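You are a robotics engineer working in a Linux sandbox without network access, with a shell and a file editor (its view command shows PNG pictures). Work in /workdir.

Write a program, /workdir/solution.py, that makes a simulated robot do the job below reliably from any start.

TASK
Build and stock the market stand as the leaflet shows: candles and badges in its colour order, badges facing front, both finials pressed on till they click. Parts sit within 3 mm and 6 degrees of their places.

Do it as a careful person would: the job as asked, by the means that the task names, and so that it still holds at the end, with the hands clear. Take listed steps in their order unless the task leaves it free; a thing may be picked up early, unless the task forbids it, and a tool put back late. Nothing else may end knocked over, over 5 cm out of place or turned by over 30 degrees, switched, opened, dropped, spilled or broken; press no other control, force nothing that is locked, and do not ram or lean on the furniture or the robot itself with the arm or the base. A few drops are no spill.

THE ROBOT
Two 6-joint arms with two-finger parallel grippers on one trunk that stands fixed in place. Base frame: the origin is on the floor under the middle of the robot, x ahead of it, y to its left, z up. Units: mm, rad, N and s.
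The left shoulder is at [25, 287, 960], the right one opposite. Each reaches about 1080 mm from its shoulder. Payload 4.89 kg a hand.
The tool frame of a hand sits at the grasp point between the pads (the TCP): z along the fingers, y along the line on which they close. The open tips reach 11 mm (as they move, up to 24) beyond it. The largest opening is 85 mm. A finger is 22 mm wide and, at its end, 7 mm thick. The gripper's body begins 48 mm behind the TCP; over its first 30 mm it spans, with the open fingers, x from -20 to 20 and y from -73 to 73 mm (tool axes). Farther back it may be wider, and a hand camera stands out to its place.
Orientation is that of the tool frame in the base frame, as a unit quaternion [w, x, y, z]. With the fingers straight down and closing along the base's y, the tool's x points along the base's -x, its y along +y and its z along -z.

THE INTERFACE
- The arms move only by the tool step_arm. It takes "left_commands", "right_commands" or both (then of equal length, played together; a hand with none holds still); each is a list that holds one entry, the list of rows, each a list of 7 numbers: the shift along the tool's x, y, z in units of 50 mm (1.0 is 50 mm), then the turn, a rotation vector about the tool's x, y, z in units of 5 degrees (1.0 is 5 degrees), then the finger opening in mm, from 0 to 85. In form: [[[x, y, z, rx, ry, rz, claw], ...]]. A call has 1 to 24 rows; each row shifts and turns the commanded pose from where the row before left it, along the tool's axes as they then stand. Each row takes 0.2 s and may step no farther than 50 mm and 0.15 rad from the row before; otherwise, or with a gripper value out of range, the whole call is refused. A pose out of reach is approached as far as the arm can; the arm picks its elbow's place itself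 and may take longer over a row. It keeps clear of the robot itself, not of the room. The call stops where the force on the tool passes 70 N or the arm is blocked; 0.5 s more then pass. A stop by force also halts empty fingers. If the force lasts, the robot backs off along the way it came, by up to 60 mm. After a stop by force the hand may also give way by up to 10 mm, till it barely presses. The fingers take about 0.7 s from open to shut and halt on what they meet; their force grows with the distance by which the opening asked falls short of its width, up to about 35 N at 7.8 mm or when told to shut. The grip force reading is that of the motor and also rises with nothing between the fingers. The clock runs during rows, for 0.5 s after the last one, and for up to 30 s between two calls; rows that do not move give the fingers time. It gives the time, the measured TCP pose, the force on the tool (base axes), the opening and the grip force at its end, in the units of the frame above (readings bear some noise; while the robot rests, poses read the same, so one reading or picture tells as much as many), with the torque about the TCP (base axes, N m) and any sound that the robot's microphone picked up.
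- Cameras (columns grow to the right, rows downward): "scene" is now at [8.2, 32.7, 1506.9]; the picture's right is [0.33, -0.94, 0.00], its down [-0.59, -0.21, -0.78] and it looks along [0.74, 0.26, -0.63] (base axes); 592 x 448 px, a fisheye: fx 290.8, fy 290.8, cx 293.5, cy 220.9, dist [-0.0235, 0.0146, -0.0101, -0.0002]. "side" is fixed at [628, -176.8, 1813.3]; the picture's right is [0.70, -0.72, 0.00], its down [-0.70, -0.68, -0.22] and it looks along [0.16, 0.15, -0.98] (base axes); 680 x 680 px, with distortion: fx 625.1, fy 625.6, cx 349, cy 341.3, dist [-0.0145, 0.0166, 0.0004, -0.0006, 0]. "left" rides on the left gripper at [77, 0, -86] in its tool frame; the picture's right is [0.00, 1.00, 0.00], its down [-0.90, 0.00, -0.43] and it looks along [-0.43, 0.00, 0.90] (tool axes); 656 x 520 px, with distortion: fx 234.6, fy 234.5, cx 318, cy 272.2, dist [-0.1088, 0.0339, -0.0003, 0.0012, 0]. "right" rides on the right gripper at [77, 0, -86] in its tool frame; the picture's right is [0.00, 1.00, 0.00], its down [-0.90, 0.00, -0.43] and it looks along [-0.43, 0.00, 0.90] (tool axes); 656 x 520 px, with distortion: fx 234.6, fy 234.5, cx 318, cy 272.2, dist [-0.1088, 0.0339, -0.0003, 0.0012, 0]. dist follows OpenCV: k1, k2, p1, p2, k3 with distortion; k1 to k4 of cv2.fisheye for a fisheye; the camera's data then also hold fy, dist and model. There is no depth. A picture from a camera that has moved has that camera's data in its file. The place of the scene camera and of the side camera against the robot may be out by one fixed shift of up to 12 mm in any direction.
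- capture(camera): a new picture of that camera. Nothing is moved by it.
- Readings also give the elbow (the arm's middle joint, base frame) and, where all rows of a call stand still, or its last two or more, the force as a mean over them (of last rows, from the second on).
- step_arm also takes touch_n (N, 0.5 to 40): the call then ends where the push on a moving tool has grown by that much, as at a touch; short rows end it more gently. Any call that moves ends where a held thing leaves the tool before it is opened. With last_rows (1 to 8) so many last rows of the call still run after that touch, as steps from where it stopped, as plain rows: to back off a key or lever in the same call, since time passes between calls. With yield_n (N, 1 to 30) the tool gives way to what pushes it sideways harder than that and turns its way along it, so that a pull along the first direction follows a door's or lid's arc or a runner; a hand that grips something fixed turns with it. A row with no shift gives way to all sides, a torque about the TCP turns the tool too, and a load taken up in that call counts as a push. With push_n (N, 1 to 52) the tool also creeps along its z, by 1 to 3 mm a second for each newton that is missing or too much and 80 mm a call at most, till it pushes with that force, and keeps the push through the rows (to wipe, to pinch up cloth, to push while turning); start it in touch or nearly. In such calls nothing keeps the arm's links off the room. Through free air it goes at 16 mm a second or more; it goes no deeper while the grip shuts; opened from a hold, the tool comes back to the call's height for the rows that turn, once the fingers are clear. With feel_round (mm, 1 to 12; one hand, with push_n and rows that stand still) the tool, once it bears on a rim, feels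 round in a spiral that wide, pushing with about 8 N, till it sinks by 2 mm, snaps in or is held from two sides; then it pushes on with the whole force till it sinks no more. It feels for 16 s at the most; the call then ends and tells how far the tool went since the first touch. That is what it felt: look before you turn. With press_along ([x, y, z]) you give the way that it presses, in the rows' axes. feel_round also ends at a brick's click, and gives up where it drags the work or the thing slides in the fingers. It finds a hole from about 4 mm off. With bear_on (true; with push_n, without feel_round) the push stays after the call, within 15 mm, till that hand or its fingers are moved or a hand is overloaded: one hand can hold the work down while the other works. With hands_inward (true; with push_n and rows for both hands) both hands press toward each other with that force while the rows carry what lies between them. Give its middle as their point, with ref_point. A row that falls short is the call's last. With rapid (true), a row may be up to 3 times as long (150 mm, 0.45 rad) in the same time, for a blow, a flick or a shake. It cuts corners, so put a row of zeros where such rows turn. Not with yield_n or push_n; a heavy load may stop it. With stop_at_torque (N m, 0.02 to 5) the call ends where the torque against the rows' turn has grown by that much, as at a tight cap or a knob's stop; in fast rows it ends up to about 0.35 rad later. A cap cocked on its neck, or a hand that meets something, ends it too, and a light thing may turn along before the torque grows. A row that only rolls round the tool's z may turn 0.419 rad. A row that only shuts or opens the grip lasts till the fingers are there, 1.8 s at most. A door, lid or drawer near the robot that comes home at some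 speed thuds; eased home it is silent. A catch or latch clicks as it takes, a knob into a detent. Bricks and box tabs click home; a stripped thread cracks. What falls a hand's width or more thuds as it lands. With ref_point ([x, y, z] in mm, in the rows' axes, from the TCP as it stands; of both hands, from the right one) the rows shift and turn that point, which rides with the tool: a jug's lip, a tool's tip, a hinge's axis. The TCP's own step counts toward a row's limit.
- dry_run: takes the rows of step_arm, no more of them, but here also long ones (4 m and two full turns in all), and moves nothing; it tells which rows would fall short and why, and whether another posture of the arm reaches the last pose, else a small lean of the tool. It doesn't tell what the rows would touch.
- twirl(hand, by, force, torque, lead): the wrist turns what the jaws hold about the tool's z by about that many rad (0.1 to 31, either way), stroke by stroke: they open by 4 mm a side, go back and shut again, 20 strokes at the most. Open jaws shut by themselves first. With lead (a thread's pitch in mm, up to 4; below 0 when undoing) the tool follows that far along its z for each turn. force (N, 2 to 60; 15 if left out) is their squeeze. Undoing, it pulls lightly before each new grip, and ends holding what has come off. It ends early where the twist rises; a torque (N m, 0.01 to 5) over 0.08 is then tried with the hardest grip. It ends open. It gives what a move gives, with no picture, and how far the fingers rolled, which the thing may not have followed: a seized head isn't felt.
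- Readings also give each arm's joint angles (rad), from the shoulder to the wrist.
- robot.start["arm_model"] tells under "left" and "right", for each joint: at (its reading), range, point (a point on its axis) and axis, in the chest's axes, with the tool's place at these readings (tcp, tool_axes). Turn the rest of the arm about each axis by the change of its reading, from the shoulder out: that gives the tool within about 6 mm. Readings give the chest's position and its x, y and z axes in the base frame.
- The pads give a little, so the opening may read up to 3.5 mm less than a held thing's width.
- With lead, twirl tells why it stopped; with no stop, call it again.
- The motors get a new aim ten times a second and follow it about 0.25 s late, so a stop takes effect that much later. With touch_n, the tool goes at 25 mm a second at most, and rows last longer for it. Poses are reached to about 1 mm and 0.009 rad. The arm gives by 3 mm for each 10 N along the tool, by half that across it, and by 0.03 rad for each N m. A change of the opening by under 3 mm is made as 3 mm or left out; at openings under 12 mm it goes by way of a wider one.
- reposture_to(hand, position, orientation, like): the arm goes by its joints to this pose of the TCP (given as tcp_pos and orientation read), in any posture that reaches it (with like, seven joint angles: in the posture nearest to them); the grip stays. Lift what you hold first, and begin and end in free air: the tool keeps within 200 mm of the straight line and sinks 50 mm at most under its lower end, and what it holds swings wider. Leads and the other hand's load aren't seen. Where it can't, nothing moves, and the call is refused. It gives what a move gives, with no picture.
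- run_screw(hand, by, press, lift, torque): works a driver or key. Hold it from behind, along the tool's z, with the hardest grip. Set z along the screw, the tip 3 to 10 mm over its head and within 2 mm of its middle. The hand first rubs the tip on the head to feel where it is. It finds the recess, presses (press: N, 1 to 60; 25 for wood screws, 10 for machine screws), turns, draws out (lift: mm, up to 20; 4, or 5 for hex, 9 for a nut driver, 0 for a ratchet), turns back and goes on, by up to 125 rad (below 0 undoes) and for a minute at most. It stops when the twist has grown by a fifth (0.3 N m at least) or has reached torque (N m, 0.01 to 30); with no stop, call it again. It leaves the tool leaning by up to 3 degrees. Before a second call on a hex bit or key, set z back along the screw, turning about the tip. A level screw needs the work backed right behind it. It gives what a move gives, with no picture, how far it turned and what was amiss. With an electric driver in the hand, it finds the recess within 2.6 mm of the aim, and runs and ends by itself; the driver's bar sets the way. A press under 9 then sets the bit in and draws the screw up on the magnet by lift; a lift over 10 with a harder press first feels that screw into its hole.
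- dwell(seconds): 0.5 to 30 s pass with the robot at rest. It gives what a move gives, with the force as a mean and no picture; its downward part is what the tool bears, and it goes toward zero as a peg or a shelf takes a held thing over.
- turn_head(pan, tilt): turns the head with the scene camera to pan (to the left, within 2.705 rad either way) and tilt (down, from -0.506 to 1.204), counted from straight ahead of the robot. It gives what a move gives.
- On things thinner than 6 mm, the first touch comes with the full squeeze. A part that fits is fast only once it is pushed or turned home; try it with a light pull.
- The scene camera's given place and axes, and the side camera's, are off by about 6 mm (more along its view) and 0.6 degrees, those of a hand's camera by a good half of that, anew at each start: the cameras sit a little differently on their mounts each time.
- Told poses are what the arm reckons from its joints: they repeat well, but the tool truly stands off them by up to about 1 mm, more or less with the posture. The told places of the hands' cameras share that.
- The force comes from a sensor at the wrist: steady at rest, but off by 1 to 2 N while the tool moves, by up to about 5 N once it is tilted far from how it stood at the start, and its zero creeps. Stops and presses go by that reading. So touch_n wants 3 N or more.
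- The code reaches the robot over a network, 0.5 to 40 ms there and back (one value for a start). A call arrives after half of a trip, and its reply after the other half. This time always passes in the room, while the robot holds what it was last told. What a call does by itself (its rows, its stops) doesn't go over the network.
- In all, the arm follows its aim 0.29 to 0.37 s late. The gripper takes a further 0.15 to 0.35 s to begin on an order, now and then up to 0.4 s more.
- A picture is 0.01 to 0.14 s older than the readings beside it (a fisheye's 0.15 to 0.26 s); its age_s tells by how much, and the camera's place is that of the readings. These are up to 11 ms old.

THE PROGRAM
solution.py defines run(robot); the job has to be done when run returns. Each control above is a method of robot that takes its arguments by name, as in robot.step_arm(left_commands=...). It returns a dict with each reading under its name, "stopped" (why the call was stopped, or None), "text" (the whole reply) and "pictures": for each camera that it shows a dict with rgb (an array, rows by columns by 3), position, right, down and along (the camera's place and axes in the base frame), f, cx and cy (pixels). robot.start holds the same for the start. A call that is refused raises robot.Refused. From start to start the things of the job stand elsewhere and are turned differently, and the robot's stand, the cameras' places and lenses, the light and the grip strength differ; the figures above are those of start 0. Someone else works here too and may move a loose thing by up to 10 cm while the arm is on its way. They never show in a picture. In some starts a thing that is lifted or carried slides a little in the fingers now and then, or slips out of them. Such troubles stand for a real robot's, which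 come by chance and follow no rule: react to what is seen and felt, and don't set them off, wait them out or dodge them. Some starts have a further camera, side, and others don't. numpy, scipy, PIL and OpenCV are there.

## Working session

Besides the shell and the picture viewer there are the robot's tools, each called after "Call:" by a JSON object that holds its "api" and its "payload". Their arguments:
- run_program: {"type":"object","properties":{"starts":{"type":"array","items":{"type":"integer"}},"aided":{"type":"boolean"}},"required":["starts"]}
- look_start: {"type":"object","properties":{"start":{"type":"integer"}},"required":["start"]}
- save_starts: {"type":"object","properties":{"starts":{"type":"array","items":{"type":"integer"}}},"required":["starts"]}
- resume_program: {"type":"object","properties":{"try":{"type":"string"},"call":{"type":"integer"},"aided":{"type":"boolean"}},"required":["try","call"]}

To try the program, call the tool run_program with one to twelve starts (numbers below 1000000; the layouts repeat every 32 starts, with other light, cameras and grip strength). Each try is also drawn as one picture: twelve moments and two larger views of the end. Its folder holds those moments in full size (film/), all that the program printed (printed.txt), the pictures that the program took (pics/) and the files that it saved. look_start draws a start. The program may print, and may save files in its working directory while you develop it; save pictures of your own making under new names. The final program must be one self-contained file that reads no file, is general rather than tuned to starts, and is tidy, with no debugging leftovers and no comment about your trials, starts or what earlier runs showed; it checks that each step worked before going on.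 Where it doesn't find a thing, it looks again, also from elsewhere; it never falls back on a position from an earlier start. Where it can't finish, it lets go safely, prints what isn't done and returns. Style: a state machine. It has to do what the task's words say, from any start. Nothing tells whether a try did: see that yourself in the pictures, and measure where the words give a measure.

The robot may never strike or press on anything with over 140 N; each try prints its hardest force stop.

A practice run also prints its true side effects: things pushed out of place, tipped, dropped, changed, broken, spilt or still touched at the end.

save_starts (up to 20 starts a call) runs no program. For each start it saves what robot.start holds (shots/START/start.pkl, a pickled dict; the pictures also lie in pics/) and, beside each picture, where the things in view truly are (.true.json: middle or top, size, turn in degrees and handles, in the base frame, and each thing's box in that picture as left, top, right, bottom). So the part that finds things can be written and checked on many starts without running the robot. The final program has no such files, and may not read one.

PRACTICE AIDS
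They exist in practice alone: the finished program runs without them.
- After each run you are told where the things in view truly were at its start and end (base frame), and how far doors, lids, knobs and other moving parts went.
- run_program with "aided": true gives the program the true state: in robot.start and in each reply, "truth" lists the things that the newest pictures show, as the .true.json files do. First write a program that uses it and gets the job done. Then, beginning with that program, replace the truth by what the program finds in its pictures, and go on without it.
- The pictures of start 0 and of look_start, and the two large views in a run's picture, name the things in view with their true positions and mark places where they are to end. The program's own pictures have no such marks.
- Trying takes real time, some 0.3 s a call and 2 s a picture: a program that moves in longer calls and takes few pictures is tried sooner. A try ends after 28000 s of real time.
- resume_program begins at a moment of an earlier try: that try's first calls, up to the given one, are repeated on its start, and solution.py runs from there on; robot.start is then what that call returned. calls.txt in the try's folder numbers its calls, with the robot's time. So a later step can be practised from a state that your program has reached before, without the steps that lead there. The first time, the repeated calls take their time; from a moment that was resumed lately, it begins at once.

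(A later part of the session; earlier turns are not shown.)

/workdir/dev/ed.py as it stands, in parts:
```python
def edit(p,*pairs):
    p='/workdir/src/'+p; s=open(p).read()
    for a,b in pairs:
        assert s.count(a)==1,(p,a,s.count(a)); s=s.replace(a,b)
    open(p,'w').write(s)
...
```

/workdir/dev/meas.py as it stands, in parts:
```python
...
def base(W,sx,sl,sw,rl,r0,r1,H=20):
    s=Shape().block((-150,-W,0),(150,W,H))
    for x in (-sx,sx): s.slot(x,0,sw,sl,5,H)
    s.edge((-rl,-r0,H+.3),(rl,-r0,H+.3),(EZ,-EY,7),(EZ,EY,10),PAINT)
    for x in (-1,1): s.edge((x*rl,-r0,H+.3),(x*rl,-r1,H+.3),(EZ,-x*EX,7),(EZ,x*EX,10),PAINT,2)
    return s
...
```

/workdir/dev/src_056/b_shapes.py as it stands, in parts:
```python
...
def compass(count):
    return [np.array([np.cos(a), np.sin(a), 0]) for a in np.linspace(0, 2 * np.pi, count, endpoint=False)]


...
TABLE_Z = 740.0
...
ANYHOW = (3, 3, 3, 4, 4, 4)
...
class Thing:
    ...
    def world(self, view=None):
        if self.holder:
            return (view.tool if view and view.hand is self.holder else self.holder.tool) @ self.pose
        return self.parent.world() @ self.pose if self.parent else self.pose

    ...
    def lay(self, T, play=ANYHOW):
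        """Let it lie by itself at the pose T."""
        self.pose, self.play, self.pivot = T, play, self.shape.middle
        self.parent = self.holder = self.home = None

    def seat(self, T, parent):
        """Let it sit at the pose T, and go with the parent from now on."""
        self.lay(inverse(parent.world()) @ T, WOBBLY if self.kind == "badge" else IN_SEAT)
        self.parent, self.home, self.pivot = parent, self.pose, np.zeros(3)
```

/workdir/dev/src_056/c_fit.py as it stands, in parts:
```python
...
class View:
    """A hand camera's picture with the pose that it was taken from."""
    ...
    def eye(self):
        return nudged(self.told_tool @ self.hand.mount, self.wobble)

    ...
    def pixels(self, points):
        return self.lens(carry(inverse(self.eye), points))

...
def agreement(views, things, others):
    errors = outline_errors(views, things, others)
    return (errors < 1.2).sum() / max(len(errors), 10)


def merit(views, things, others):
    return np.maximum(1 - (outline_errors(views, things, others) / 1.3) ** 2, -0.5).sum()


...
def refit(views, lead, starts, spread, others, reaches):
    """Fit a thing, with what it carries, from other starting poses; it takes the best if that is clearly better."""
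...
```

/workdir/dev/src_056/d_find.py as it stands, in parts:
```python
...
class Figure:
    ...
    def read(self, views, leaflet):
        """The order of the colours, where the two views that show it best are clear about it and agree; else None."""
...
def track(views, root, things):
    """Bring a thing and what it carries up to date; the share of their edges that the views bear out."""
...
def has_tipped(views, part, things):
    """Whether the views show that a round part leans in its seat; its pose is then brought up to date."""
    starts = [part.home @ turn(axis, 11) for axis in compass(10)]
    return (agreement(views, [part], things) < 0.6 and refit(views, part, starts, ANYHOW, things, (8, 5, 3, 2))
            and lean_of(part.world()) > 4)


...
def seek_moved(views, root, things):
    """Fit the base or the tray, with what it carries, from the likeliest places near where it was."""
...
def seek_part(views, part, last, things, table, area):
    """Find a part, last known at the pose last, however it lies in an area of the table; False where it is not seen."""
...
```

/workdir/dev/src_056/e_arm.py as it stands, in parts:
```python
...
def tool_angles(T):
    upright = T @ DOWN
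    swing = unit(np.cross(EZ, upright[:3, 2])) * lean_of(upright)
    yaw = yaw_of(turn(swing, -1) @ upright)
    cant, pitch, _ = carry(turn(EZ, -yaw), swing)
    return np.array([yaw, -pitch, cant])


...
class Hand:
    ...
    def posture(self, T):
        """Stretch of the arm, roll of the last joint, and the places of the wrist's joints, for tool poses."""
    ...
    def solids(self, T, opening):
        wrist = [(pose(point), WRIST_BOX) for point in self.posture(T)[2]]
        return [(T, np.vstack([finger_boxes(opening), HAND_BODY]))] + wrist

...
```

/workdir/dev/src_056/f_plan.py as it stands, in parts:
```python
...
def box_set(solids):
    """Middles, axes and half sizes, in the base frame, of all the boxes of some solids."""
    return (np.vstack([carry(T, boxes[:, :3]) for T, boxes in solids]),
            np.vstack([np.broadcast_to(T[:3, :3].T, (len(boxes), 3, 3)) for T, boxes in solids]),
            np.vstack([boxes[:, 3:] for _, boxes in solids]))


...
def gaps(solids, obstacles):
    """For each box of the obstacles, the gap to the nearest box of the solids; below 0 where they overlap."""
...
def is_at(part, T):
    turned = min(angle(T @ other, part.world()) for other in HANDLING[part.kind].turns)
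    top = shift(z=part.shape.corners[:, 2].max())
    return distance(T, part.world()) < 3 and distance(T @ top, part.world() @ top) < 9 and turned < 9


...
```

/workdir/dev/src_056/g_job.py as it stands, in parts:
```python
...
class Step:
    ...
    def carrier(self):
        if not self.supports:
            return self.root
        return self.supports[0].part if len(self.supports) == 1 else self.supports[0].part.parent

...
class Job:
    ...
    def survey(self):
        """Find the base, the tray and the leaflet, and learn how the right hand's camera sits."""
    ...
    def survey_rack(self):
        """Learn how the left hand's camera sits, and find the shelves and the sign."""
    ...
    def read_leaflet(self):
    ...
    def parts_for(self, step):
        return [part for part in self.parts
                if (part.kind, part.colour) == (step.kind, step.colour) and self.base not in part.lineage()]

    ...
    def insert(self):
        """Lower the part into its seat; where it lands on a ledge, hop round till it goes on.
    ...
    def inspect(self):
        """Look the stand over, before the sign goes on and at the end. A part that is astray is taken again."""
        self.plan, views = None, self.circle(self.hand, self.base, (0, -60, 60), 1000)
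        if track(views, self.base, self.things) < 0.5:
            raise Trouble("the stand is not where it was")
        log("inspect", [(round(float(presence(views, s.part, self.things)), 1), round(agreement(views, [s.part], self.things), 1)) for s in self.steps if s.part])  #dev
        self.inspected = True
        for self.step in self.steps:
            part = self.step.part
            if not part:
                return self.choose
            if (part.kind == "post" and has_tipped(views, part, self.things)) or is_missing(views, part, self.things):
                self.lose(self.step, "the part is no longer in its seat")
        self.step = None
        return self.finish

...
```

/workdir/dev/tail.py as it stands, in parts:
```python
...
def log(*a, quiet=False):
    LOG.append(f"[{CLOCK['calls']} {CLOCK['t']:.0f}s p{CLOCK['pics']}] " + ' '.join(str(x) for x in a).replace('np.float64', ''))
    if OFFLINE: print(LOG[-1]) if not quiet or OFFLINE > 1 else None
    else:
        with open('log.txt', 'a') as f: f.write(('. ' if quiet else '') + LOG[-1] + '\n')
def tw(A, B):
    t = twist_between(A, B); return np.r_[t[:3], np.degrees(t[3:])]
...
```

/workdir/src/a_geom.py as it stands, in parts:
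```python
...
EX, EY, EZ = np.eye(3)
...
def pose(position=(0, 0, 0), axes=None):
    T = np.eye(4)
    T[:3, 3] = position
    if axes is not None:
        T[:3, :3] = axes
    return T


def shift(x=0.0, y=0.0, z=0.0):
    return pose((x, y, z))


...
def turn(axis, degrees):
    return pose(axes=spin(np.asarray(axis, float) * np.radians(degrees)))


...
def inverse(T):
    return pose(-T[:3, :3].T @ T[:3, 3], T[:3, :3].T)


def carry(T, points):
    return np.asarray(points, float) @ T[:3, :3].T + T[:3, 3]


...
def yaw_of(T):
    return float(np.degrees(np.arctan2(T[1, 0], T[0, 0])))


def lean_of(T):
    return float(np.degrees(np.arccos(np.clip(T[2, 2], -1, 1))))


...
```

```bash
cd /workdir; grep -h "^.*inspect \[" runs/04[5-9]*/log.txt runs/05[0-5]*/log.txt 2>/dev/null | sed 's/np.float64//g' | cut -c1-260 | head -70; ls dev; grep -n "class Thing" -A62 src/b_shapes.py; grep -n "^SETTLED\|^LOOSE\|^IN_SEAT\|^ANYHOW\|^UPRIGHT\|^ON_TABLE" src/*.py; grep -n "badge" src/b_shapes.py
```

```text
[759 1180s p164] inspect [(0.6, (0.6)), (0.7, (0.7)), (1.0, (1.0)), (1.0, (0.8)), (0.7, (0.8)), (0.7, (0.7)), (0.7, (0.7)), (0.8, (0.7)), (0.7, (0.8)), (1.0, (0.9)), (1.0, (0.9)), (1.0, (1.0)), (1.0, (0.9)), (1.0, (0.9))]
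[998 1612s p212] inspect [(0.5, (0.6)), (0.7, (0.6)), (1.0, (1.0)), (1.0, (0.8)), (0.7, (0.7)), (0.7, (0.7)), (0.7, (0.7)), (0.8, (0.7)), (0.7, (0.7)), (1.0, (0.8)), (1.0, (0.9)), (1.0, (0.9)), (1.0, (0.9)), (1.0, (1.0)), (0.9, (1.0)), (1.0, (1.0)), (1.0, (1.0
[651 1044s p141] inspect [(0.9, (0.6)), (0.9, (0.7)), (1.0, (0.8)), (1.0, (0.9)), (0.8, (0.8)), (0.8, (0.9)), (0.7, (0.7)), (0.8, (0.9)), (0.7, (0.8)), (1.0, (0.9)), (1.0, (0.9)), (1.0, (1.0)), (1.0, (0.9)), (1.0, (0.9))]
[778 1238s p164] inspect [(0.8, (0.6)), (0.9, (0.7)), (1.0, (0.9)), (1.0, (0.9)), (0.8, (0.9)), (0.8, (0.9)), (0.7, (0.8)), (0.8, (0.9)), (0.7, (0.8)), (1.0, (0.8)), (1.0, (0.9)), (1.0, (1.0)), (0.9, (0.8)), (1.0, (1.0)), (0.9, (1.0)), (1.0, (0.9)), (1.0, (1.0
[797 1256s p156] inspect [(0.8, (0.7)), (0.7, (0.6)), (1.0, (0.9)), (1.0, (0.9)), (0.9, (0.9)), (0.9, (0.8)), (0.9, (0.9)), (0.9, (0.8)), (0.9, (0.8)), (1.0, (0.8)), (1.0, (0.8)), (1.0, (1.0)), (1.0, (0.9)), (1.0, (0.9))]
[767 1214s p168] inspect [(0.7, (0.5)), (0.6, (0.7)), (1.0, (1.0)), (1.0, (0.9)), (0.7, (0.8)), (0.7, (0.8)), (0.7, (0.7)), (0.8, (0.8)), (0.7, (0.8)), (1.0, (0.9)), (1.0, (0.9)), (1.0, (1.0)), (1.0, (0.9)), (1.0, (0.9))]
[652 1065s p142] inspect [(0.8, (0.7)), (0.8, (0.6)), (1.0, (0.9)), (1.0, (0.9)), (0.7, (0.7)), (0.7, (0.8)), (0.7, (0.8)), (0.7, (0.8)), (0.6, (0.7)), (1.0, (0.8)), (1.0, (0.9)), (1.0, (1.0)), (1.0, (0.9)), (1.0, (0.9))]
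[548 841s p122] inspect [(0.8, (0.6)), (0.7, (0.6)), (1.0, (1.0)), (1.0, (1.0)), (0.8, (0.8)), (0.7, (0.8)), (0.7, (0.8)), (0.8, (0.9)), (0.7, (0.8)), (1.0, (0.9)), (1.0, (0.9)), (1.0, (1.0)), (1.0, (0.9)), (1.0, (0.9))]
[560 824s p122] inspect [(0.5, (0.7)), (0.4, (0.6)), (1.0, (1.0)), (1.0, (0.9)), (0.9, (0.8)), (0.9, (0.9)), (0.9, (0.8)), (0.9, (1.0)), (0.7, (0.7)), (1.0, (0.8)), (0.9, (0.8)), (1.0, (0.9)), (1.0, (0.9)), (1.0, (0.8))]
[515 736s p112] inspect [(0.0, (0.7)), (0.0, (0.6)), (1.0, (0.9)), (0.9, (1.0)), (1.0, (0.9)), (1.0, (0.9)), (1.0, (0.8)), (1.0, (0.9)), (0.6, (0.7)), (0.9, (0.8)), (0.9, (0.8)), (1.0, (1.0)), (1.0, (0.9)), (1.0, (0.9))]
[691 969s p133] inspect [(0.6, (0.6)), (0.6, (0.7)), (1.0, (1.0)), (1.0, (0.9)), (0.7, (0.7)), (0.7, (0.7)), (0.7, (0.6)), (0.7, (0.7)), (0.7, (0.8)), (1.0, (0.9)), (1.0, (0.9)), (1.0, (1.0)), (0.9, (0.9)), (1.0, (0.9))]
[616 877s p127] inspect [(0.8, (0.7)), (0.5, (0.5)), (1.0, (0.9)), (1.0, (0.9)), (0.9, (0.9)), (0.8, (0.9)), (0.9, (0.7)), (0.9, (0.7)), (0.9, (0.8)), (1.0, (0.9)), (1.0, (0.8)), (1.0, (1.0)), (1.0, (0.9)), (1.0, (0.9))]
[845 1290s p156] inspect [(0.6, (0.6)), (0.6, (0.6)), (1.0, (1.0)), (1.0, (0.8)), (0.7, (0.6)), (0.7, (0.7)), (0.7, (0.7)), (0.8, (0.7)), (0.7, (0.8)), (1.0, (0.8)), (1.0, (0.9)), (1.0, (1.0)), (0.9, (0.9)), (1.0, (0.9))]
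[672 1032s p132] inspect [(0.0, (0.8)), (0.0, (0.7)), (1.0, (0.9)), (1.0, (1.0)), (1.0, (0.8)), (1.0, (0.9)), (1.0, (0.7)), (1.0, (0.9)), (0.6, (0.7)), (0.9, (0.8)), (0.9, (0.8)), (1.0, (0.9)), (1.0, (0.9)), (1.0, (0.8))]
[548 841s p122] inspect [(0.8, (0.6)), (0.7, (0.6)), (1.0, (1.0)), (1.0, (1.0)), (0.8, (0.8)), (0.7, (0.8)), (0.7, (0.8)), (0.8, (0.9)), (0.7, (0.8)), (1.0, (0.9)), (1.0, (0.9)), (1.0, (1.0)), (1.0, (0.9)), (1.0, (0.9))]
[748 1236s p163] inspect [(0.7, (0.5)), (0.6, (0.6)), (1.0, (1.0)), (1.0, (1.0)), (0.7, (0.9)), (0.7, (0.8)), (0.7, (0.7)), (0.8, (0.9)), (0.7, (0.8)), (1.0, (0.8)), (1.0, (0.8)), (1.0, (1.0)), (1.0, (1.0)), (1.0, (1.0)), (0.9, (0.9)), (1.0, (1.0)), (1.0, (1.0
[616 877s p127] inspect [(0.8, (0.7)), (0.5, (0.5)), (1.0, (0.9)), (1.0, (0.9)), (0.9, (0.9)), (0.8, (0.9)), (0.9, (0.7)), (0.9, (0.7)), (0.9, (0.8)), (1.0, (0.9)), (1.0, (0.8)), (1.0, (1.0)), (1.0, (0.9)), (1.0, (0.9))]
[797 1213s p164] inspect [(0.8, (0.7)), (0.6, (0.5)), (1.0, (0.9)), (1.0, (0.9)), (0.9, (0.9)), (0.8, (0.9)), (0.9, (0.6)), (0.9, (0.7)), (0.9, (0.9)), (1.0, (0.9)), (1.0, (0.8)), (1.0, (1.0)), (1.0, (0.9)), (1.0, (0.9)), (1.0, (1.0)), (1.0, (1.0)), (1.0, (1.0
[767 1214s p168] inspect [(0.7, (0.5)), (0.6, (0.7)), (1.0, (1.0)), (1.0, (0.9)), (0.7, (0.8)), (0.7, (0.8)), (0.7, (0.7)), (0.8, (0.8)), (0.7, (0.8)), (1.0, (0.9)), (1.0, (0.9)), (1.0, (1.0)), (1.0, (0.9)), (1.0, (0.9))]
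[767 1214s p168] inspect [(0.7, (0.5)), (0.6, (0.7)), (1.0, (1.0)), (1.0, (0.9)), (0.7, (0.8)), (0.7, (0.8)), (0.7, (0.7)), (0.8, (0.8)), (0.7, (0.8)), (1.0, (0.9)), (1.0, (0.9)), (1.0, (1.0)), (1.0, (0.9)), (1.0, (0.9))]
[767 1214s p168] inspect [(0.7, (0.5)), (0.6, (0.7)), (1.0, (1.0)), (1.0, (0.9)), (0.7, (0.8)), (0.7, (0.8)), (0.7, (0.7)), (0.8, (0.8)), (0.7, (0.8)), (1.0, (0.9)), (1.0, (0.9)), (1.0, (1.0)), (1.0, (0.9)), (1.0, (0.9))]
[767 1214s p168] inspect [(0.7, (0.5)), (0.6, (0.7)), (1.0, (1.0)), (1.0, (0.9)), (0.7, (0.8)), (0.7, (0.8)), (0.7, (0.7)), (0.8, (0.8)), (0.7, (0.8)), (1.0, (0.9)), (1.0, (0.9)), (1.0, (1.0)), (1.0, (0.9)), (1.0, (0.9))]
[977 1788s p215] inspect [(0.6, (0.6)), (0.8, (0.6)), (1.0, (1.0)), (0.9, (0.9)), (0.6, (0.7)), (0.6, (0.8)), (0.7, (0.8)), (0.8, (0.8)), (0.7, (0.7)), (1.0, (0.9)), (1.0, (0.8)), (1.0, (0.9)), (0.9, (0.8)), (0.0, (0.0))]
[1039 1905s p233] inspect [(0.7, (0.5)), (0.8, (0.6)), (1.0, (1.0)), (1.0, (0.9)), (0.6, (0.8)), (0.7, (0.8)), (0.7, (0.8)), (0.8, (0.7)), (0.7, (0.8)), (1.0, (0.9)), (1.0, (0.9)), (1.0, (1.0)), (1.0, (0.9)), (1.0, (0.9))]
[1118 2072s p252] inspect [(0.7, (0.6)), (0.8, (0.6)), (1.0, (1.0)), (1.0, (1.0)), (0.7, (0.8)), (0.7, (0.8)), (0.7, (0.8)), (0.8, (0.8)), (0.8, (0.8)), (1.0, (1.0)), (1.0, (0.9)), (1.0, (1.0)), (1.0, (0.8)), (1.0, (0.9))]
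[1258 2282s p283] inspect [(0.7, (0.7)), (0.7, (0.7)), (1.0, (1.0)), (1.0, (0.8)), (0.7, (0.8)), (0.7, (0.7)), (0.7, (0.7)), (0.8, (0.8)), (0.7, (0.8)), (1.0, (0.9)), (1.0, (0.9)), (1.0, (1.0)), (1.0, (0.9)), (1.0, (1.0)), (0.9, (1.0)), (1.0, (1.0)), (1.0, (1.
a_geom.py
b_shapes.py
c_fit.py
calls.py
cases.py
chk.py
col.py
dither.py
dl.py
dl.sh
ed.py
end024.txt
end041.txt
end048.txt
fake.py
fin.py
final_024.py
final_030.py
final_041.py
final_048.py
final_056.py
ins.py
leaf0.py
leafs.py
lf
lf.py
lg.sh
lib.py
m2.py
meas.py
mont.py
ov.py
pic.py
rect.py
replay.py
replay_tail.py
sheet2.py
src_016
src_024
src_030
src_036
src_041
src_048
src_052
src_056
st
st.py
stat.py
states.py
surv.py
swap2.py
t_all.py
t_cover.py
t_find.py
t_free.py
t_lay.py
t_leaf.py
t_mask.py
t_plan.py
t_prof.py
t_read.py
t_seek.py
t_sign.py
t_slide.py
t_tray.py
tail.py
tr.py
x1.py
x2.py
x3.py
x4.py
xlib.py
269:class Thing:
270-    """Something in the room.
271-
272-    Its pose counts from its parent, from the tool that holds it, or from the base frame. What sits
273-    in a seat or in the fingers has a home there, from which it strays only by its play.
274-    """
275-
276-    def __init__(self, kind, colour, T, play=SETTLED):
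277-        self.kind, self.colour, self.shape = kind, colour, SHAPES[kind]
278-        self.lay(T, play)
279-
280-    def __str__(self):
281-        return f"{self.colour} {self.kind}"
282-
283-    def world(self, view=None):
284-        if self.holder:
285-            return (view.tool if view and view.hand is self.holder else self.holder.tool) @ self.pose
286-        return self.parent.world() @ self.pose if self.parent else self.pose
287-
288-    def as_seated(self):
289-        """Its pose without the play that it has in its seat, if it sits in one."""
290-        return self.world() if self.home is None else self.parent.world() @ self.home
291-
292-    def solid(self, view=None):
293-        return self.world(view), self.shape.boxes
294-
295-    def middle(self):
296-        return carry(self.world(), self.shape.middle)
297-
298-    def lineage(self):
299-        return [self] + (self.parent.lineage() if self.parent else [])
300-
301-    def lay(self, T, play=ANYHOW):
302-        """Let it lie by itself at the pose T."""
303-        self.pose, self.play, self.pivot = T, play, self.shape.middle
304-        self.parent = self.holder = self.home = None
305-
306-    def seat(self, T, parent):
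307-        """Let it sit at the pose T, and go with the parent from now on."""
308-        self.lay(inverse(parent.world()) @ T, WOBBLY if self.kind == "badge" else IN_SEAT)
309-        self.parent, self.home, self.pivot = parent, self.pose, np.zeros(3)
310-
311-
src/b_shapes.py:258:SETTLED = (2.5, 2.5, 0, 0, 0, 1.2)
src/b_shapes.py:259:ON_TABLE = (8, 8, 0, 0, 0, 4)
src/b_shapes.py:262:UPRIGHT = (3, 3, 0.2, 0.05, 0.05, 0.05)
src/b_shapes.py:263:LOOSE = (2, 2, 1.5, 1, 1.5, 1)
src/b_shapes.py:264:ANYHOW = (3, 3, 3, 4, 4, 4)
src/b_shapes.py:265:IN_SEAT = (0.4, 0.4, 0.3, 0.4, 0.3, 0.2)
205:def badge_shape():
248:    "badge shelf": shelf_shape("teal"),
250:    "badge": badge_shape(),
308:        self.lay(inverse(parent.world()) @ T, WOBBLY if self.kind == "badge" else IN_SEAT)
```

Call:
{"api": "save_starts", "payload": {"starts": [263]}}

```text
shots/263: start.pkl, pics/000_scene.true.json, pics/000_right.true.json, pics/000_left.true.json, pics/000_side.true.json
```

```bash
cd /workdir; cat dev/xlib.py; cat build.sh; cat dev/tail.py; cat dev/cases.py | head -60; sed -n 200,222p src/b_shapes.py; sed -n 258,268p src/b_shapes.py; grep -n "def shelf_shape" -A22 src/b_shapes.py; ls dev/st | head -50; nproc
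```

```text
import numpy as np, cv2, pickle, time
from scipy.spatial.transform import Rotation as Rot

def qmat(q): return Rot.from_quat([q[1],q[2],q[3],q[0]]).as_matrix()
def Rz(a): return Rot.from_euler('z',a,degrees=True).as_matrix()
def Ry(a): return Rot.from_euler('y',a,degrees=True).as_matrix()
def Rx(a): return Rot.from_euler('x',a,degrees=True).as_matrix()
DOWN=np.diag([-1.,1,-1])
def tool(yaw=0,tilt=0): return Rz(yaw)@Ry(-tilt)@DOWN   # tilt>0: fingers point forward

class X:
    def __init__(s,robot):
        s.r=robot; s.last=robot.start; s.claw={'left':85,'right':85}; s.shots=[]
    def pose(s,h): return np.array(s.last[h+'_tcp_pos'],float), qmat(s.last[h+'_orientation'])
    def rows(s,h,p1,R1,step=45,astep=0.14):
        p0,R0=s.pose(h); p1=np.array(p1,float)
        rv=Rot.from_matrix(R0.T@R1).as_rotvec()
        n=int(max(1,np.ceil(np.linalg.norm(p1-p0)/step),np.ceil(np.linalg.norm(rv)/astep)))
        out=[];R=R0
        for i in range(n):
            out.append([*map(float,R.T@(p1-p0)/n/50),*map(float,np.degrees(rv/n)/5),float(s.claw[h])])
            R=R@Rot.from_rotvec(rv/n).as_matrix()
        return out
    def move(s,h,p1,R1,step=45,**kw):
        rows=s.rows(h,p1,R1,step)
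        for i in range(0,len(rows),24):
            t=time.time()
            s.last=s.r.step_arm(**{h+'_commands':[rows[i:i+24]]},**kw)
            p,R=s.pose(h)
            print(h,'->',np.round(p1,1),'got',p,'ang',round(np.degrees(Rot.from_matrix(R.T@R1).magnitude()),2),'F',s.last[h+'_force'],s.last['stopped'],'t',s.last['t'],list(s.last.get('pictures',{})))
            if s.last['stopped']: break
        return s.last
    def grip(s,h,w):
        s.claw[h]=w
        s.last=s.r.step_arm(**{h+'_commands':[[[0,0,0,0,0,0,w]]]})
        print('grip',w,s.last[h+'_opening'],s.last[h+'_grip_force'])
        return s.last
    def snap(s,c,tag=''):
        r=s.r.capture(camera=c)
        d=dict(r['pictures'][c]); d['tag']=tag; d['cam']=c; d['truth']=r.get('truth')
        d['state']={k:v for k,v in s.last.items() if k not in('pictures',)}
        s.shots.append(d)
        return r
    def save(s):
        pickle.dump(s.shots,open('shots.pkl','wb'))
#!/bin/bash
# build.sh [final | RUN CALL]
cd /workdir
if [ "$1" = final ]; then cat src/*.py | grep -v '#dev$' > solution.py
else cat src/*.py dev/tail.py > solution.py
  [ -n "$1" ] && sed -i "s/^RESUME = None/RESUME = ('$1', $2)/" solution.py
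fi
python -m py_compile solution.py


# ---- dev harness ----
import pickle, os, time, traceback, glob
np.set_printoptions(suppress=True, precision=1, linewidth=250)
LOG = []
CLOCK = {'calls': 0, 't': 0.0, 'pics': 0}
def log(*a, quiet=False):
    LOG.append(f"[{CLOCK['calls']} {CLOCK['t']:.0f}s p{CLOCK['pics']}] " + ' '.join(str(x) for x in a).replace('np.float64', ''))
    if OFFLINE: print(LOG[-1]) if not quiet or OFFLINE > 1 else None
    else:
        with open('log.txt', 'a') as f: f.write(('. ' if quiet else '') + LOG[-1] + '\n')
def tw(A, B):
    t = twist_between(A, B); return np.r_[t[:3], np.degrees(t[3:])]
def extra(text):
    return ' | '.join(l for l in text.split('\n') if not l.startswith(('t:', 'left_', 'right_', 'chest', 'head', 'left joints allow', 'right joints allow')) and 'as much as was asked' not in l and 'stops so far' not in l)
def edge_count(*a):
    e = outline_errors(*a); return int((e < 1.2).sum()), len(e)
OFFLINE = 0
class Recorder:
    def __init__(s, robot, past=None, upto=0):
        s.robot, s.past, s.upto, s.i = robot, past, upto, 0
        s.Refused = getattr(robot, 'Refused', RuntimeError)
        s.start = past[0] if past else robot.start
        s.file, s.part = open('record.pkl', 'wb') if robot else None, 0
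        s.dump(s.start)
    def dump(s, x):
        if s.file:
            if s.file.tell() > 35e6: s.part += 1; s.file = open(f'record{s.part}.pkl', 'wb')
            pickle.dump(pack(x), s.file); s.file.flush()
    def __getattr__(s, name):
        def call(**k):
            replay = s.past and s.i + 1 < len(s.past) and (CLOCK['calls'] < s.upto or not s.robot)
            if replay:
                s.i += 1; r = s.past[s.i]
                if r['call'] != name: raise SystemError(f"replay wants {name}, has {r['call']} at {CLOCK}")
                r = unpack(r)
            elif not s.robot: raise SystemError('end of record')
            else:
                r = dict(getattr(s.robot, name)(**k)); r['call'] = name; r['args'] = k
            s.dump(r)
            CLOCK['pics'] += name == 'capture'; CLOCK['calls'] += 1
            CLOCK['t'] = r.get('t', CLOCK['t'])
            if name != 'capture' and extra(r['text']): log('>', extra(r['text']))
            return r
        return call
def pack(r):
    r = dict(r); r['pictures'] = {k: dict(p, rgb=p['rgb'] if isinstance(p['rgb'], bytes) else cv2.imencode('.png', np.asarray(p['rgb']), [16, 1])[1].tobytes()) for k, p in r.get('pictures', {}).items()}
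    return r
def unpack(r):
    r = dict(r); r['pictures'] = {k: dict(p, rgb=cv2.imdecode(np.frombuffer(p['rgb'], np.uint8), 1)) for k, p in r.get('pictures', {}).items()}
    return r
def load_record(name):
    out = []
    for path in sorted(glob.glob(f'/workdir/runs/{name}/record*.pkl')):
      with open(path, 'rb') as f:
        try:
            while True: out.append(pickle.load(f))
        except EOFError: pass
    out[0] = unpack(out[0])
    return out
RESUME = None
DROPS = None
class DropJob(Job):
    def __init__(s, robot):
        Job.__init__(s, robot)
        s.chance = np.random.default_rng(int(np.asarray(robot.start['pictures']['left']['rgb'], np.int64).sum()))
        s.drops = [int(s.chance.choice(d)) for d in DROPS[0]]; s.shows = [int(s.chance.choice(d)) for d in DROPS[2]]; log('DROPS', s.drops, s.shows); s.all = None
    def bring(s):
        s.all = s.all or list(s.steps)
        i = s.all.index(s.step) if s.step in s.all else -1
        if i in s.drops:
            s.drops.remove(i); hand = s.hand
            up, over, _ = route(hand, hand.within_reach(s.seated_tool(s.step.depth + SAG)), s.things)
            h = s.chance.uniform(0.3, 1) * (up[2, 3] - hand.tool[2, 3])
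            if s.chance.random() < 0.4: hand.go(up); L = hand.line(up, over); hand.follow(L[:1 + int(s.chance.random() * len(L) * .8)])
            else: hand.rise(h)
            log('DROP', str(s.step), round(h), hand.load.middle()); hand.grip(s.plan.grip.width + 5); hand.let_go(); hand.send(np.zeros((5, 6)))
            raise Trouble('dev drop')
        if i in s.shows:
            s.shows.remove(i); return s.show
        return Job.bring(s)
    def give_up(s):
        step = next((t for t in s.steps if not t.part), None)
        if not step or step.kind not in ('badge', 'candle', 'finial'): return Job.give_up(s)
        log('SKIP', str(step)); print('SKIP', step); s.steps.remove(step); s.mishaps = 0
        if s.hand.load and s.find_resting_place(): s.set_down()
        if s.hand.load: return None
        s.lost = None
        if s.plan and s.hand is s.plan.hand and distance(s.hand.tool, s.grip_pose()) < s.plan.clear: s.withdraw()
        return s.choose
    def choose(s):
        if sum(1 for t in s.steps if t.part) >= DROPS[1]: return s.finish
        return Job.choose(s)
def measure(J, robot):
    found = plan_push(J.base, J.hands, J.things)
    if not found or not all(s.part for s in J.steps): return
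    hand, push = found; B = J.base.pose; hand.claw = 0.0
    J.travel(hand, hand.within_reach(B @ shift(-50, -15) @ STANDOFF @ push))
    hand.go(hand.within_reach(B @ shift(-50, -22, -48) @ push), 8.0)
    NOM={'stepped side':[(-125,0,58),(125,0,58)],'badge shelf':[(0,30,98)],'candle shelf':[(0,-30,62)],'sign post':[(-100,30,156.5),(100,30,156.5)],'stall sign':[(0,30,192)],
         'badge card':[(44*i-66,28,123) for i in range(4)],'stall candle':[(54*i-81,-30,62.5) for i in range(4)]}
    acc = {}; tilts = {}
    for k in range(16):
        hand.go(hand.within_reach(B @ shift(-50 + 0.9 * k, -14 + 1.3 * k, -48) @ push), 0.5)
        for cam in ('scene', hand.name):
            t = robot.capture(camera=cam)['truth']; b = next((x for x in t if 'base' in x['name']), None)
            if b and len(t) >= 13: break
        if not b: continue
        for x in t:
            if x['name'] in NOM:
                p = carry(turn(EZ, -b['yaw']), np.array(x['centre']) - b['centre']) + (0, -1, 10)
                q = min(NOM[x['name']], key=lambda q: np.linalg.norm(p - q)); acc.setdefault(x['name'], {}).setdefault(q[0], []).append(p - q)
                tilts[x['name']] = max(tilts.get(x['name'], 0), x['tilt'])
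    print('MEASURE', '; '.join(n + ' ' + ' '.join('%.1f,%.1f' % tuple(np.mean(v, 0)[:2]) for _, v in sorted(d.items())) for n, d in acc.items()),
          'WORST %.2f' % max(np.linalg.norm(np.mean(v, 0)[:2]) for d in acc.values() for v in d.values() if len(v) > 5), {k: v for k, v in tilts.items() if v})
    hand.go(hand.within_reach(B @ shift(-50, -15) @ STANDOFF @ push))
def run(robot):
    t0 = time.time()
    r = Recorder(robot, load_record(RESUME[0]), RESUME[1]) if RESUME else Recorder(robot)
    try:
        J = (DropJob if DROPS else Job)(r); J.run()
    except Exception: log(traceback.format_exc()); print(traceback.format_exc()[-400:])
    print(CLOCK, round(time.time() - t0), round(time.process_time()))
# replay a run with its own solution.py; save every fit's inputs as plain data
import sys,pickle,os,copy
def make(run):
    G={'__name__':'sol'}; exec(compile(open(f'/workdir/runs/{run}/solution.py').read(),'sol','exec'),G)
    G['OFFLINE']=1; G['log']=lambda *a,**k:None; G['print']=lambda *a,**k:None
    out=[]; fit=G['fit']; V=G['View']; init=V.__init__
    def vinit(s,*a): init(s,*a); s.call=G['CLOCK']['calls']
    V.__init__=vinit
    rec=G['Recorder'](None,G['load_record'](run)); job=G['Job'](rec)
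    def spy(views,free,others,*a,**k):
        if G['CLOCK']['calls']>int(os.environ.get('UPTO',9999)): raise SystemError('limit')
        allt=list(dict.fromkeys([*others,*free]))
        st=sys._getframe(1); names=[]
        while st: names.append(st.f_code.co_name); st=st.f_back
        c=dict(call=G['CLOCK']['calls'],who=names[:3],args=a,kw=k,step=str(job.step),
          things=[(t.kind,t.colour,t.pose.copy(),allt.index(t.parent) if t.parent else None,t.holder.name if t.holder else None,t.pivot.copy()) for t in allt],
          free={allt.index(t):v for t,v in free.items()},part=allt.index(job.plan.part) if job.plan and job.plan.part in allt else None,
          views=[(v.call,v.hand.name,v.opening,v.wobble.copy()) for v in views],
          hands={h.name:(h.mount.copy(),h.gain.copy(),h.tool.copy()) for h in job.hands})
        r=fit(views,free,others,*a,**k); c['after']=[t.pose.copy() for t in allt]; out.append(c); return r
    G['fit']=spy
    try: job.run()
    except SystemError as e: print(e)
    pickle.dump(out,open(f'/workdir/runs/{run}/cases.pkl','wb'))
if __name__=='__main__':
    for r in sys.argv[1:]: make(r)
def sign_shape():
    shape = Shape().block(224, 16, 36).bore(-100, 0, 4.35, 0, 36).bore(100, 0, 4.35, 0, 36)
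    return shape.mark_top(224, 16, 36, "white", ring=0.7).mark((-100, 100), (0,), 36, "dark", 0.2)


def badge_shape():
    """A coloured card with a white button on its front."""
    shape = Shape(lambda points: np.hypot(points[:, 0], points[:, 2] - 28.5) > 15.5)
    return shape.block(36, 2, 56, step=3).box((-9, -5, 19.5), (9, -1, 37.5))


def candle_shape():
    shape = Shape().turned(11, 0, 78.5, (-1,)).lathe([(11, 0), (11, 78.5), (2, 85), (0, 85)])
    return shape.box((-6, -6, 78.5), (6, 6, 85), core=0.2)


def finial_shape():
    shape = Shape().lathe([(0, 0), (7.5, 0), (10, 3), (10, 13), (4, 19.5), (0, 19.5)]).bore(0, 0, 2.9, 0, 10)
    shape.box((-10, -10, 3), (10, 10, 13), core=0.68).box((-7, -7, 0), (7, 7, 19.5), core=0.3)
    return shape.mark((-4, 4), (-4, 4), 12, "red", 1.0).mark((-16, 16), (-16, 16), 8, "red", -1.0)


def tray_shape():
SETTLED = (2.5, 2.5, 0, 0, 0, 1.2)
ON_TABLE = (8, 8, 0, 0, 0, 4)
LEANING = (8, 8, 0.3, 0.3, 0.05, 4)
ON_RACK = (8, 8, 6, 1, 6, 3)
UPRIGHT = (3, 3, 0.2, 0.05, 0.05, 0.05)
LOOSE = (2, 2, 1.5, 1, 1.5, 1)
ANYHOW = (3, 3, 3, 4, 4, 4)
IN_SEAT = (0.4, 0.4, 0.3, 0.4, 0.3, 0.2)
WOBBLY = (0.4, 0.4, 0.4, 2.5, 0.7, 0.8)


186:def shelf_shape(colour):
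187-    shape = Shape().block(280, 54, 12).mark_top(280, 54, 12, colour)
188-    for x in (-1, 1):
189-        shape.slot(125 * x, 0, 10, 27, 0, 12)
190-        if colour == "teal":
191-            shape.bore(100 * x, 0, 3.85, 0, 12)
192-    for i in ROW:
193-        if colour == "teal":
194-            shape.slot(44 * i, 0, 37, 2.8, 3, 12)
195-        else:
196-            shape.bore(54 * i, 0, 11.7, 0, 12)
197-    return shape
198-
199-
200-def sign_shape():
201-    shape = Shape().block(224, 16, 36).bore(-100, 0, 4.35, 0, 36).bore(100, 0, 4.35, 0, 36)
202-    return shape.mark_top(224, 16, 36, "white", ring=0.7).mark((-100, 100), (0,), 36, "dark", 0.2)
203-
204-
205-def badge_shape():
206-    """A coloured card with a white button on its front."""
207-    shape = Shape(lambda points: np.hypot(points[:, 0], points[:, 2] - 28.5) > 15.5)
208-    return shape.block(36, 2, 56, step=3).box((-9, -5, 19.5), (9, -1, 37.5))
015_start152.pkl
015_start153.pkl
015_start154.pkl
015_start155.pkl
015_start156.pkl
015_start157.pkl
017_start161.pkl
017_start162.pkl
017_start163.pkl
017_start164.pkl
019_start188.pkl
019_start189.pkl
023_start192.pkl
023_start194.pkl
023_start195.pkl
023_start197.pkl
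023_start198.pkl
023_start199.pkl
027_start213.pkl
036_start1027.pkl
040_start300.pkl
040_start301.pkl
040_start302.pkl
040_start304.pkl
040_start305.pkl
040_start306.pkl
040_start307.pkl
040_start308.pkl
040_start309.pkl
040_start310.pkl
040_start311.pkl
049_start312.pkl
049_start313.pkl
049_start314.pkl
049_start318.pkl
049_start319.pkl
2
```

Call:
{"api": "save_starts", "payload": {"starts": [261,262,264,265,266,267,268,269,270,271,272]}}

```text
shots/261: start.pkl, pics/000_scene.true.json, pics/000_right.true.json, pics/000_left.true.json, pics/000_side.true.json
shots/262: start.pkl, pics/000_scene.true.json, pics/000_right.true.json, pics/000_left.true.json, pics/000_side.true.json
shots/264: start.pkl, pics/000_scene.true.json, pics/000_right.true.json, pics/000_left.true.json, pics/000_side.true.json
shots/265: start.pkl, pics/000_scene.true.json, pics/000_right.true.json, pics/000_left.true.json, pics/000_side.true.json
shots/266: start.pkl, pics/000_scene.true.json, pics/000_right.true.json, pics/000_left.true.json, pics/000_side.true.json
shots/267: start.pkl, pics/000_scene.true.json, pics/000_right.true.json, pics/000_left.true.json, pics/000_side.true.json
shots/268: start.pkl, pics/000_scene.true.json, pics/000_right.true.json, pics/000_left.true.json, pics/000_side.true.json
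shots/269: start.pkl, pics/000_scene.true.json, pics/000_right.true.json, pics/000_left.true.json, pics/000_side.true.json
shots/270: start.pkl, pics/000_scene.true.json, pics/000_right.true.json, pics/000_left.true.json, pics/000_side.true.json
shots/271: start.pkl, pics/000_scene.true.json, pics/000_right.true.json, pics/000_left.true.json, pics/000_side.true.json
shots/272: start.pkl, pics/000_scene.true.json, pics/000_right.true.json, pics/000_left.true.json, pics/000_side.true.json
```

```bash
cd /workdir; cat > dev/t_insp.py <<'E'
import sys,glob,json,pickle,os,types
import numpy as np
from PIL import Image
G={'__name__':'sol'}
exec(''.join(open(f).read() for f in sorted(glob.glob('/workdir/src/*.py')))+open('/workdir/dev/tail.py').read(),G)
G['OFFLINE']=1; G['log']=lambda *a,**k:None
globals().update({k:v for k,v in G.items() if not k.startswith('__')})
def load(f):
    d=json.load(open(f[:-3]+'json')); d['rgb']=np.array(Image.open(f).convert('RGB')); return d
def setup(run):
    start=pickle.load(open(f'/workdir/shots/{run.split("start")[1]}/start.pkl','rb'))
    files=[f for f in sorted(glob.glob(f'/workdir/runs/{run}/pics/*.png'),key=lambda f:int(os.path.basename(f).split('_')[0])) if '/000_' not in f]
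    it=iter(files)
    class J(Job):
        def look_from(s,hand,T):
            f=next(it); assert hand.name in f,f
            return View(hand,load(f),20.0)
    j=J(types.SimpleNamespace(start=start,Refused=RuntimeError))
    j.survey(); j.survey_rack(); j.read_leaflet()
    return j,files
def build(j,views,upto):
    for s in j.steps: s.part=None
    for p in j.parts: p.lay(shift(0,0,0))
    for s in j.steps[:upto]:
        s.part=j.parts_for(s)[0]; s.part.seat(s.seat(),s.carrier())
    best=None
    P=j.base.pose
    for yaw in range(0,360,60):
      for at in (P[:3,3],np.r_[views[0].eye[:2,3]+(130,0),TABLE_Z]):
        j.base.pose=pose(at)@turn(EZ,yaw_of(P)+yaw)
        for s in j.steps[:upto]: s.part.pose=s.part.home
        for v in views: v.wobble=np.zeros(6)
        seek_moved(views,j.base,j.things)
        if track(views,j.base,j.things)>0.7: return True
if __name__=='__main__':
  for run in sys.argv[1:]:
    run,*ids=run.split(':')
    j,files=setup(run)
    fs=[next(f for f in files if f'/{i}_' in f) for i in ids] or files[-3:]
    views=[View(j.left if 'left' in f else j.right,load(f),22.0) for f in fs]
    print(run,build(j,views,14 if ids else 17),j.base.pose[:3,3],yaw_of(j.base.pose))
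    for s in j.steps:
        if s.part and s.kind in('badge',):
            a=agreement(views,[s.part],j.things); m=merit(views,[s.part],j.things); p=s.part.pose
            starts = [s.part.home @ turn(axis, 11) for axis in compass(10)]
            r=refit(views,s.part,starts,ANYHOW,j.things,(8,5,3,2))
            print('  ',s,round(a,2),round(m),r,round(agreement(views,[s.part],j.things),2),round(merit(views,[s.part],j.things)),tw(s.seat(),s.part.world()),round(lean_of(s.part.world()),1),is_at(s.part,s.seat()),flush=True)
E
time python dev/t_insp.py 056_start263:537:539:541 056_start263
```

```text
The leaflet shows the badges blue, orange, purple, green and the candles yellow, purple, green, red.
056_start263 True [761.6  12.9 740. ] -20.497704352552088
   blue badge 0.8 131 True 0.89 154 [ 0.   0.4  1.4  5.7  0.2 -0. ] 5.7 True
   orange badge 0.87 148 False 0.87 148 [-0.3  0.3  0.7  4.9 -0.4  0.1] 4.9 True
   purple badge 0.42 13 True 0.84 134 [-2.1 -0.   2.7 -4.9 14.5 -0.8] 15.3 False
   green badge 0.8 95 True 0.87 120 [ 0.5  1.3  0.7  7.4 -1.9  0.1] 7.6 True
The leaflet shows the badges blue, orange, purple, green and the candles yellow, purple, green, red.
056_start263 True [762.  13. 740.] -20.52234456234084
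   blue badge 0.85 123 False 0.85 123 [-0.   0.2  0.1  4.8 -0.  -0.1] 4.8 True
   orange badge 0.84 126 False 0.84 126 [-0.2  0.2  0.   4.6 -0.4  0.2] 4.6 True
   purple badge 0.42 12 True 0.8 116 [-2.1 -0.1  3.1 -5.3 14.4 -0.9] 15.3 False
   green badge 0.81 91 False 0.81 91 [-0.1  0.3  0.   5.2 -0.6  0.2] 5.2 True
real	0m55.906s
user	1m2.237s
sys	0m0.360s
```

```bash
cd /workdir; (OMP_NUM_THREADS=1 python dev/t_insp.py 056_start26{1,2,4,5,6,7,8,9} 056_start27{0,1,2} > /tmp/neg.txt 2>&1 &) ; cat > /tmp/c.py <<'E'
import sys; sys.path.insert(0,'/workdir/dev')
from t_insp import *
j,files=setup('056_start263')
V=lambda i,o=22.: View(j.right,load(next(f for f in files if f'/{i}_' in f)),o)
views=[V(i) for i in (537,539,541)]
build(j,views,14)
post=j.steps[12].part; seat=post.world(); post.lay(seat)
print(seek_part(views,post,seat,j.things,j.area,j.area), tw(j.base.pose,post.world()), carry(inverse(j.base.pose)@post.world(),(0,0,127)))
lying=post.world()
for i in (504,517,519,522,534):
    v=V(i,14.)
    post.seat(seat,j.steps[12].carrier())
    for s in j.steps[:14]: s.part.pose=s.part.home
    print(i,round(track([v],j.base,j.things),2),'lying tip at px',v.pixels(carry(lying,np.array([(0,0,127.),(0,0,100)]))).ravel(),[round(agreement([v],[s.part],j.things),2) for s in j.steps[2:8]], tw(j.steps[3].seat(),j.steps[3].part.world()), j.base.pose[:2,3])
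    if i==504:
        print('post',agreement([v],[post],j.things), refit([v],post,[post.home@shift(z=z) for z in (0,4,8)],ANYHOW,j.things,(8,5,3,2)),tw(seat,post.world()),agreement([v],[post],j.things))
    if i==522:
        for dz in (0,-19,-24):
            T=shift(z=dz)@v.tool
            print(dz,T[:3,3],tool_angles(T),[round(float(gaps([x],box_set([(seat,post.shape.boxes)])).min()),1) for x in j.right.solids(T,22)],carry(inverse(T)@seat,(0,0,127)),j.right.posture(T))
E
OMP_NUM_THREADS=1 python /tmp/c.py; grep -n '"post"' src/b_shapes.py
```

```text
The leaflet shows the badges blue, orange, purple, green and the candles yellow, purple, green, red.
True [-126.6  133.9    6.8 -115.2   18.  -111.6] [ -0.  143.7   4.7]
504 0.71 lying tip at px [435.  239.7 433.6 224.5] [np.float64(0.91), np.float64(0.94), np.float64(0.83), np.float64(0.0), np.float64(0.0), np.float64(0.0)] [ 0.5  1.1  0.1  0.2 -0.3 -0.3] [761.6  12.6]
post 0.8818897637795275 False [ 0.2  1.6 -1.   0.3 -0.9 -0.4] 0.8818897637795275
517 0.65 lying tip at px [424.   66.9 435.8  37.7] [np.float64(0.96), np.float64(0.99), np.float64(0.0), np.float64(0.83), np.float64(0.73), np.float64(0.78)] [ 0.3  0.4  0.   0.2 -0.1 -0. ] [761.7  13.2]
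519 0.76 lying tip at px [463.2  86.4 484.7  46.1] [np.float64(0.96), np.float64(1.0), np.float64(0.0), np.float64(1.0), np.float64(0.89), np.float64(0.95)] [ 0.6  0.5  0.1  0.2 -0.1  0. ] [761.6  12.9]
522 0.77 lying tip at px [474.1  95.  499.8  50.6] [np.float64(0.78), np.float64(0.98), np.float64(0.0), np.float64(1.0), np.float64(0.85), np.float64(0.97)] [ 0.3  0.2  0.3 -0.7 -0.1 -0. ] [761.2  13.4]
0 [858.1  12.2 931.5] [-5.7 24.6 -0.4] [30.0, 30.0, 30.0] [ 154.2   44.9 -102.9] (np.float64(739.6027550263681), np.float64(-26.485463094860425), (array([ 672.6,  -12.7, 1114.7]), array([ 725.2, -136. , 1114.7])))
-19 [858.1  12.2 912.5] [-5.7 24.6 -0.4] [30.0, 30.0, 30.0] [ 146.3   44.7 -120.1] (np.float64(735.8631316444835), np.float64(-26.485463094860425), (array([ 672.6,  -12.7, 1095.7]), array([ 725.2, -136. , 1095.7])))
-24 [858.1  12.2 907.5] [-5.7 24.6 -0.4] [30.0, 30.0, 30.0] [ 144.2   44.7 -124.7] (np.float64(734.9574992407479), np.float64(-26.485463094860425), (array([ 672.6,  -12.7, 1090.7]), array([ 725.2, -136. , 1090.7])))
534 0.81 lying tip at px [495.7  80.3 520.1  41.7] [np.float64(0.91), np.float64(0.84), np.float64(0.0), np.float64(0.76), np.float64(0.26), np.float64(0.8)] [ 0.5 -0.  -0.1  0.1 -0.1  0. ] [761.3  13. ]
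252:    "post": Shape().turned(3.5, 0, 11, (-1,)).turned(7, 11, 81).turned(4, 81, 118, (1,)).turned(2.6, 118, 127, (1,)),
```

```bash
cd /workdir; cat > /tmp/e.py <<'E'
exec(open('/workdir/dev/ed.py').read())
edit('d_find.py',('''    """Whether the views show that a round part leans in its seat; its pose is then brought up to date."""
    starts = [part.home @ turn(axis, 11) for axis in compass(10)]
    return (agreement(views, [part], things) < 0.6 and refit(views, part, starts, ANYHOW, things, (8, 5, 3, 2))
            and lean_of(part.world()) > 4)
''','''    """Whether the views show that a part leans more than its seat allows; its pose is then brought up to date."""
    if part.kind not in SEATED_LEAN or agreement(views, [part], things) >= 0.6:
        return False
    starts = [part.home @ turn(axis, 11) for axis in compass(10)]
    return refit(views, part, starts, ANYHOW, things, (8, 5, 3, 2)) and lean_of(part.world()) > SEATED_LEAN[part.kind]
'''))
edit('g_job.py',('''(part.kind == "post" and has_tipped(views, part, self.things)) or is_missing''','''has_tipped(views, part, self.things) or is_missing'''))
E
python /tmp/e.py; sed -n 1,23p src/d_find.py; sleep 150; cat /tmp/neg.txt | grep -v leaflet
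```

```text
# ---------------------------------------------------------------------------
# Finding things on the table
# ---------------------------------------------------------------------------

WORK_AREA = ((520.0, 1280.0), (-640.0, 700.0))
CELL = 4.0
FULL_TURN, HALF_TURN = np.arange(-180, 180, 3.0), np.arange(-90, 90, 2.0)
TELLING = {"cream": "white", "amber": "vivid amber", "orange": "vivid amber"}       # shades that no wood has

LOOK_ALIKES = {                 # moves after which a part looks nearly the same
    "finial": [turn(EY, 180)] + [turn(EZ, yaw) @ turn(EY, lean) for lean in (45, 90, 135) for yaw in range(0, 360, 45)],
    "post": [turn(EY, lean) @ shift(z=z) for lean in (0, 180) for z in range(-42, 43, 12)],
}

FLOWER_SPAN = 149.0             # between the two pink flowers on a face of the sign
PETALS = np.array(compass(7))
LETTERS = np.c_[(9, 44, -21, -29, -40, -4, -20, -20, -26, -45, -2), (0, -2, 4, -6, 9, -7, 9, -3, 9, 8, 9), [0] * 11]
PRINTS = {                      # a part's printed faces (x right, y up), with spots on them that are inked and bare
    "badge": ([shift(0, -5, 28) @ turn(EX, 90)], 5.3 * PETALS, -6.6 * PETALS),
    "sign": ([turn(EZ, yaw) @ shift(0, -8, 18) @ turn(EX, 90) for yaw in (0, 180)], LETTERS, -LETTERS),
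}


056_start261 True [ 758.7 -117.6  740. ] -158.18030797884452
   blue badge 0.93 96 False 0.93 96 [0.3 0.1 0.3 4.9 0.3 0.1] 4.9 True
   orange badge 0.89 96 False 0.89 96 [ 0.3 -0.   0.4  4.4  0.1  0.5] 4.4 True
   purple badge 0.78 76 False 0.78 76 [ 0.3 -0.2  0.4  4.6  0.2  0.8] 4.6 True
   green badge 0.92 108 False 0.92 108 [0.4 0.2 0.1 4.7 0.4 0.3] 4.7 True
056_start262 True [821.  148.8 740. ] -42.339579470173064
   blue badge 0.9 154 False 0.9 154 [-0.5  0.1  0.   4.8 -0.1 -0.1] 4.8 True
   orange badge 0.79 121 False 0.79 121 [-0.2 -0.1  0.1  4.7 -0.2 -0.6] 4.7 True
   purple badge 0.74 99 True 0.81 117 [ 0.1  0.6 -0.7  5.3 -0.4 -0. ] 5.3 True
   green badge 0.8 93 False 0.8 93 [-0.1 -0.1 -0.1  1.2 -0.7  0.2] 1.4 True
056_start264 True [726.7 -18.1 740. ] -90.59420592221596
   blue badge 0.82 125 False 0.82 125 [0.2 0.1 0.6 4.8 0.3 0.1] 4.8 True
   orange badge 0.76 117 False 0.76 117 [ 0.3  0.   0.4  4.6  0.2 -0.1] 4.6 True
   purple badge 0.64 87 True 0.73 105 [-0.4  0.1 -0.3  4.7  0.7  0.4] 4.8 True
   green badge 0.77 107 True 0.9 135 [-0.2  0.8 -0.5  6.4  1.1 -0.9] 6.5 True
056_start265 True [741.8  47.6 740. ] -100.94638002920028
   blue badge 0.86 135 False 0.86 135 [ 0.  -0.  -0.2  5.   0.1 -0.3] 5.0 True
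   orange badge 0.78 109 False 0.78 109 [ 0.3 -0.  -0.2  5.2  0.3 -0.7] 5.2 True
   purple badge 0.69 95 True 0.77 112 [ 0.7 -0.8 -2.8  2.9  0.3  0.8] 2.9 True
   green badge 0.83 96 True 0.86 126 [ 0.9  0.4 -1.3  5.1  0.2  0.5] 5.1 True
```

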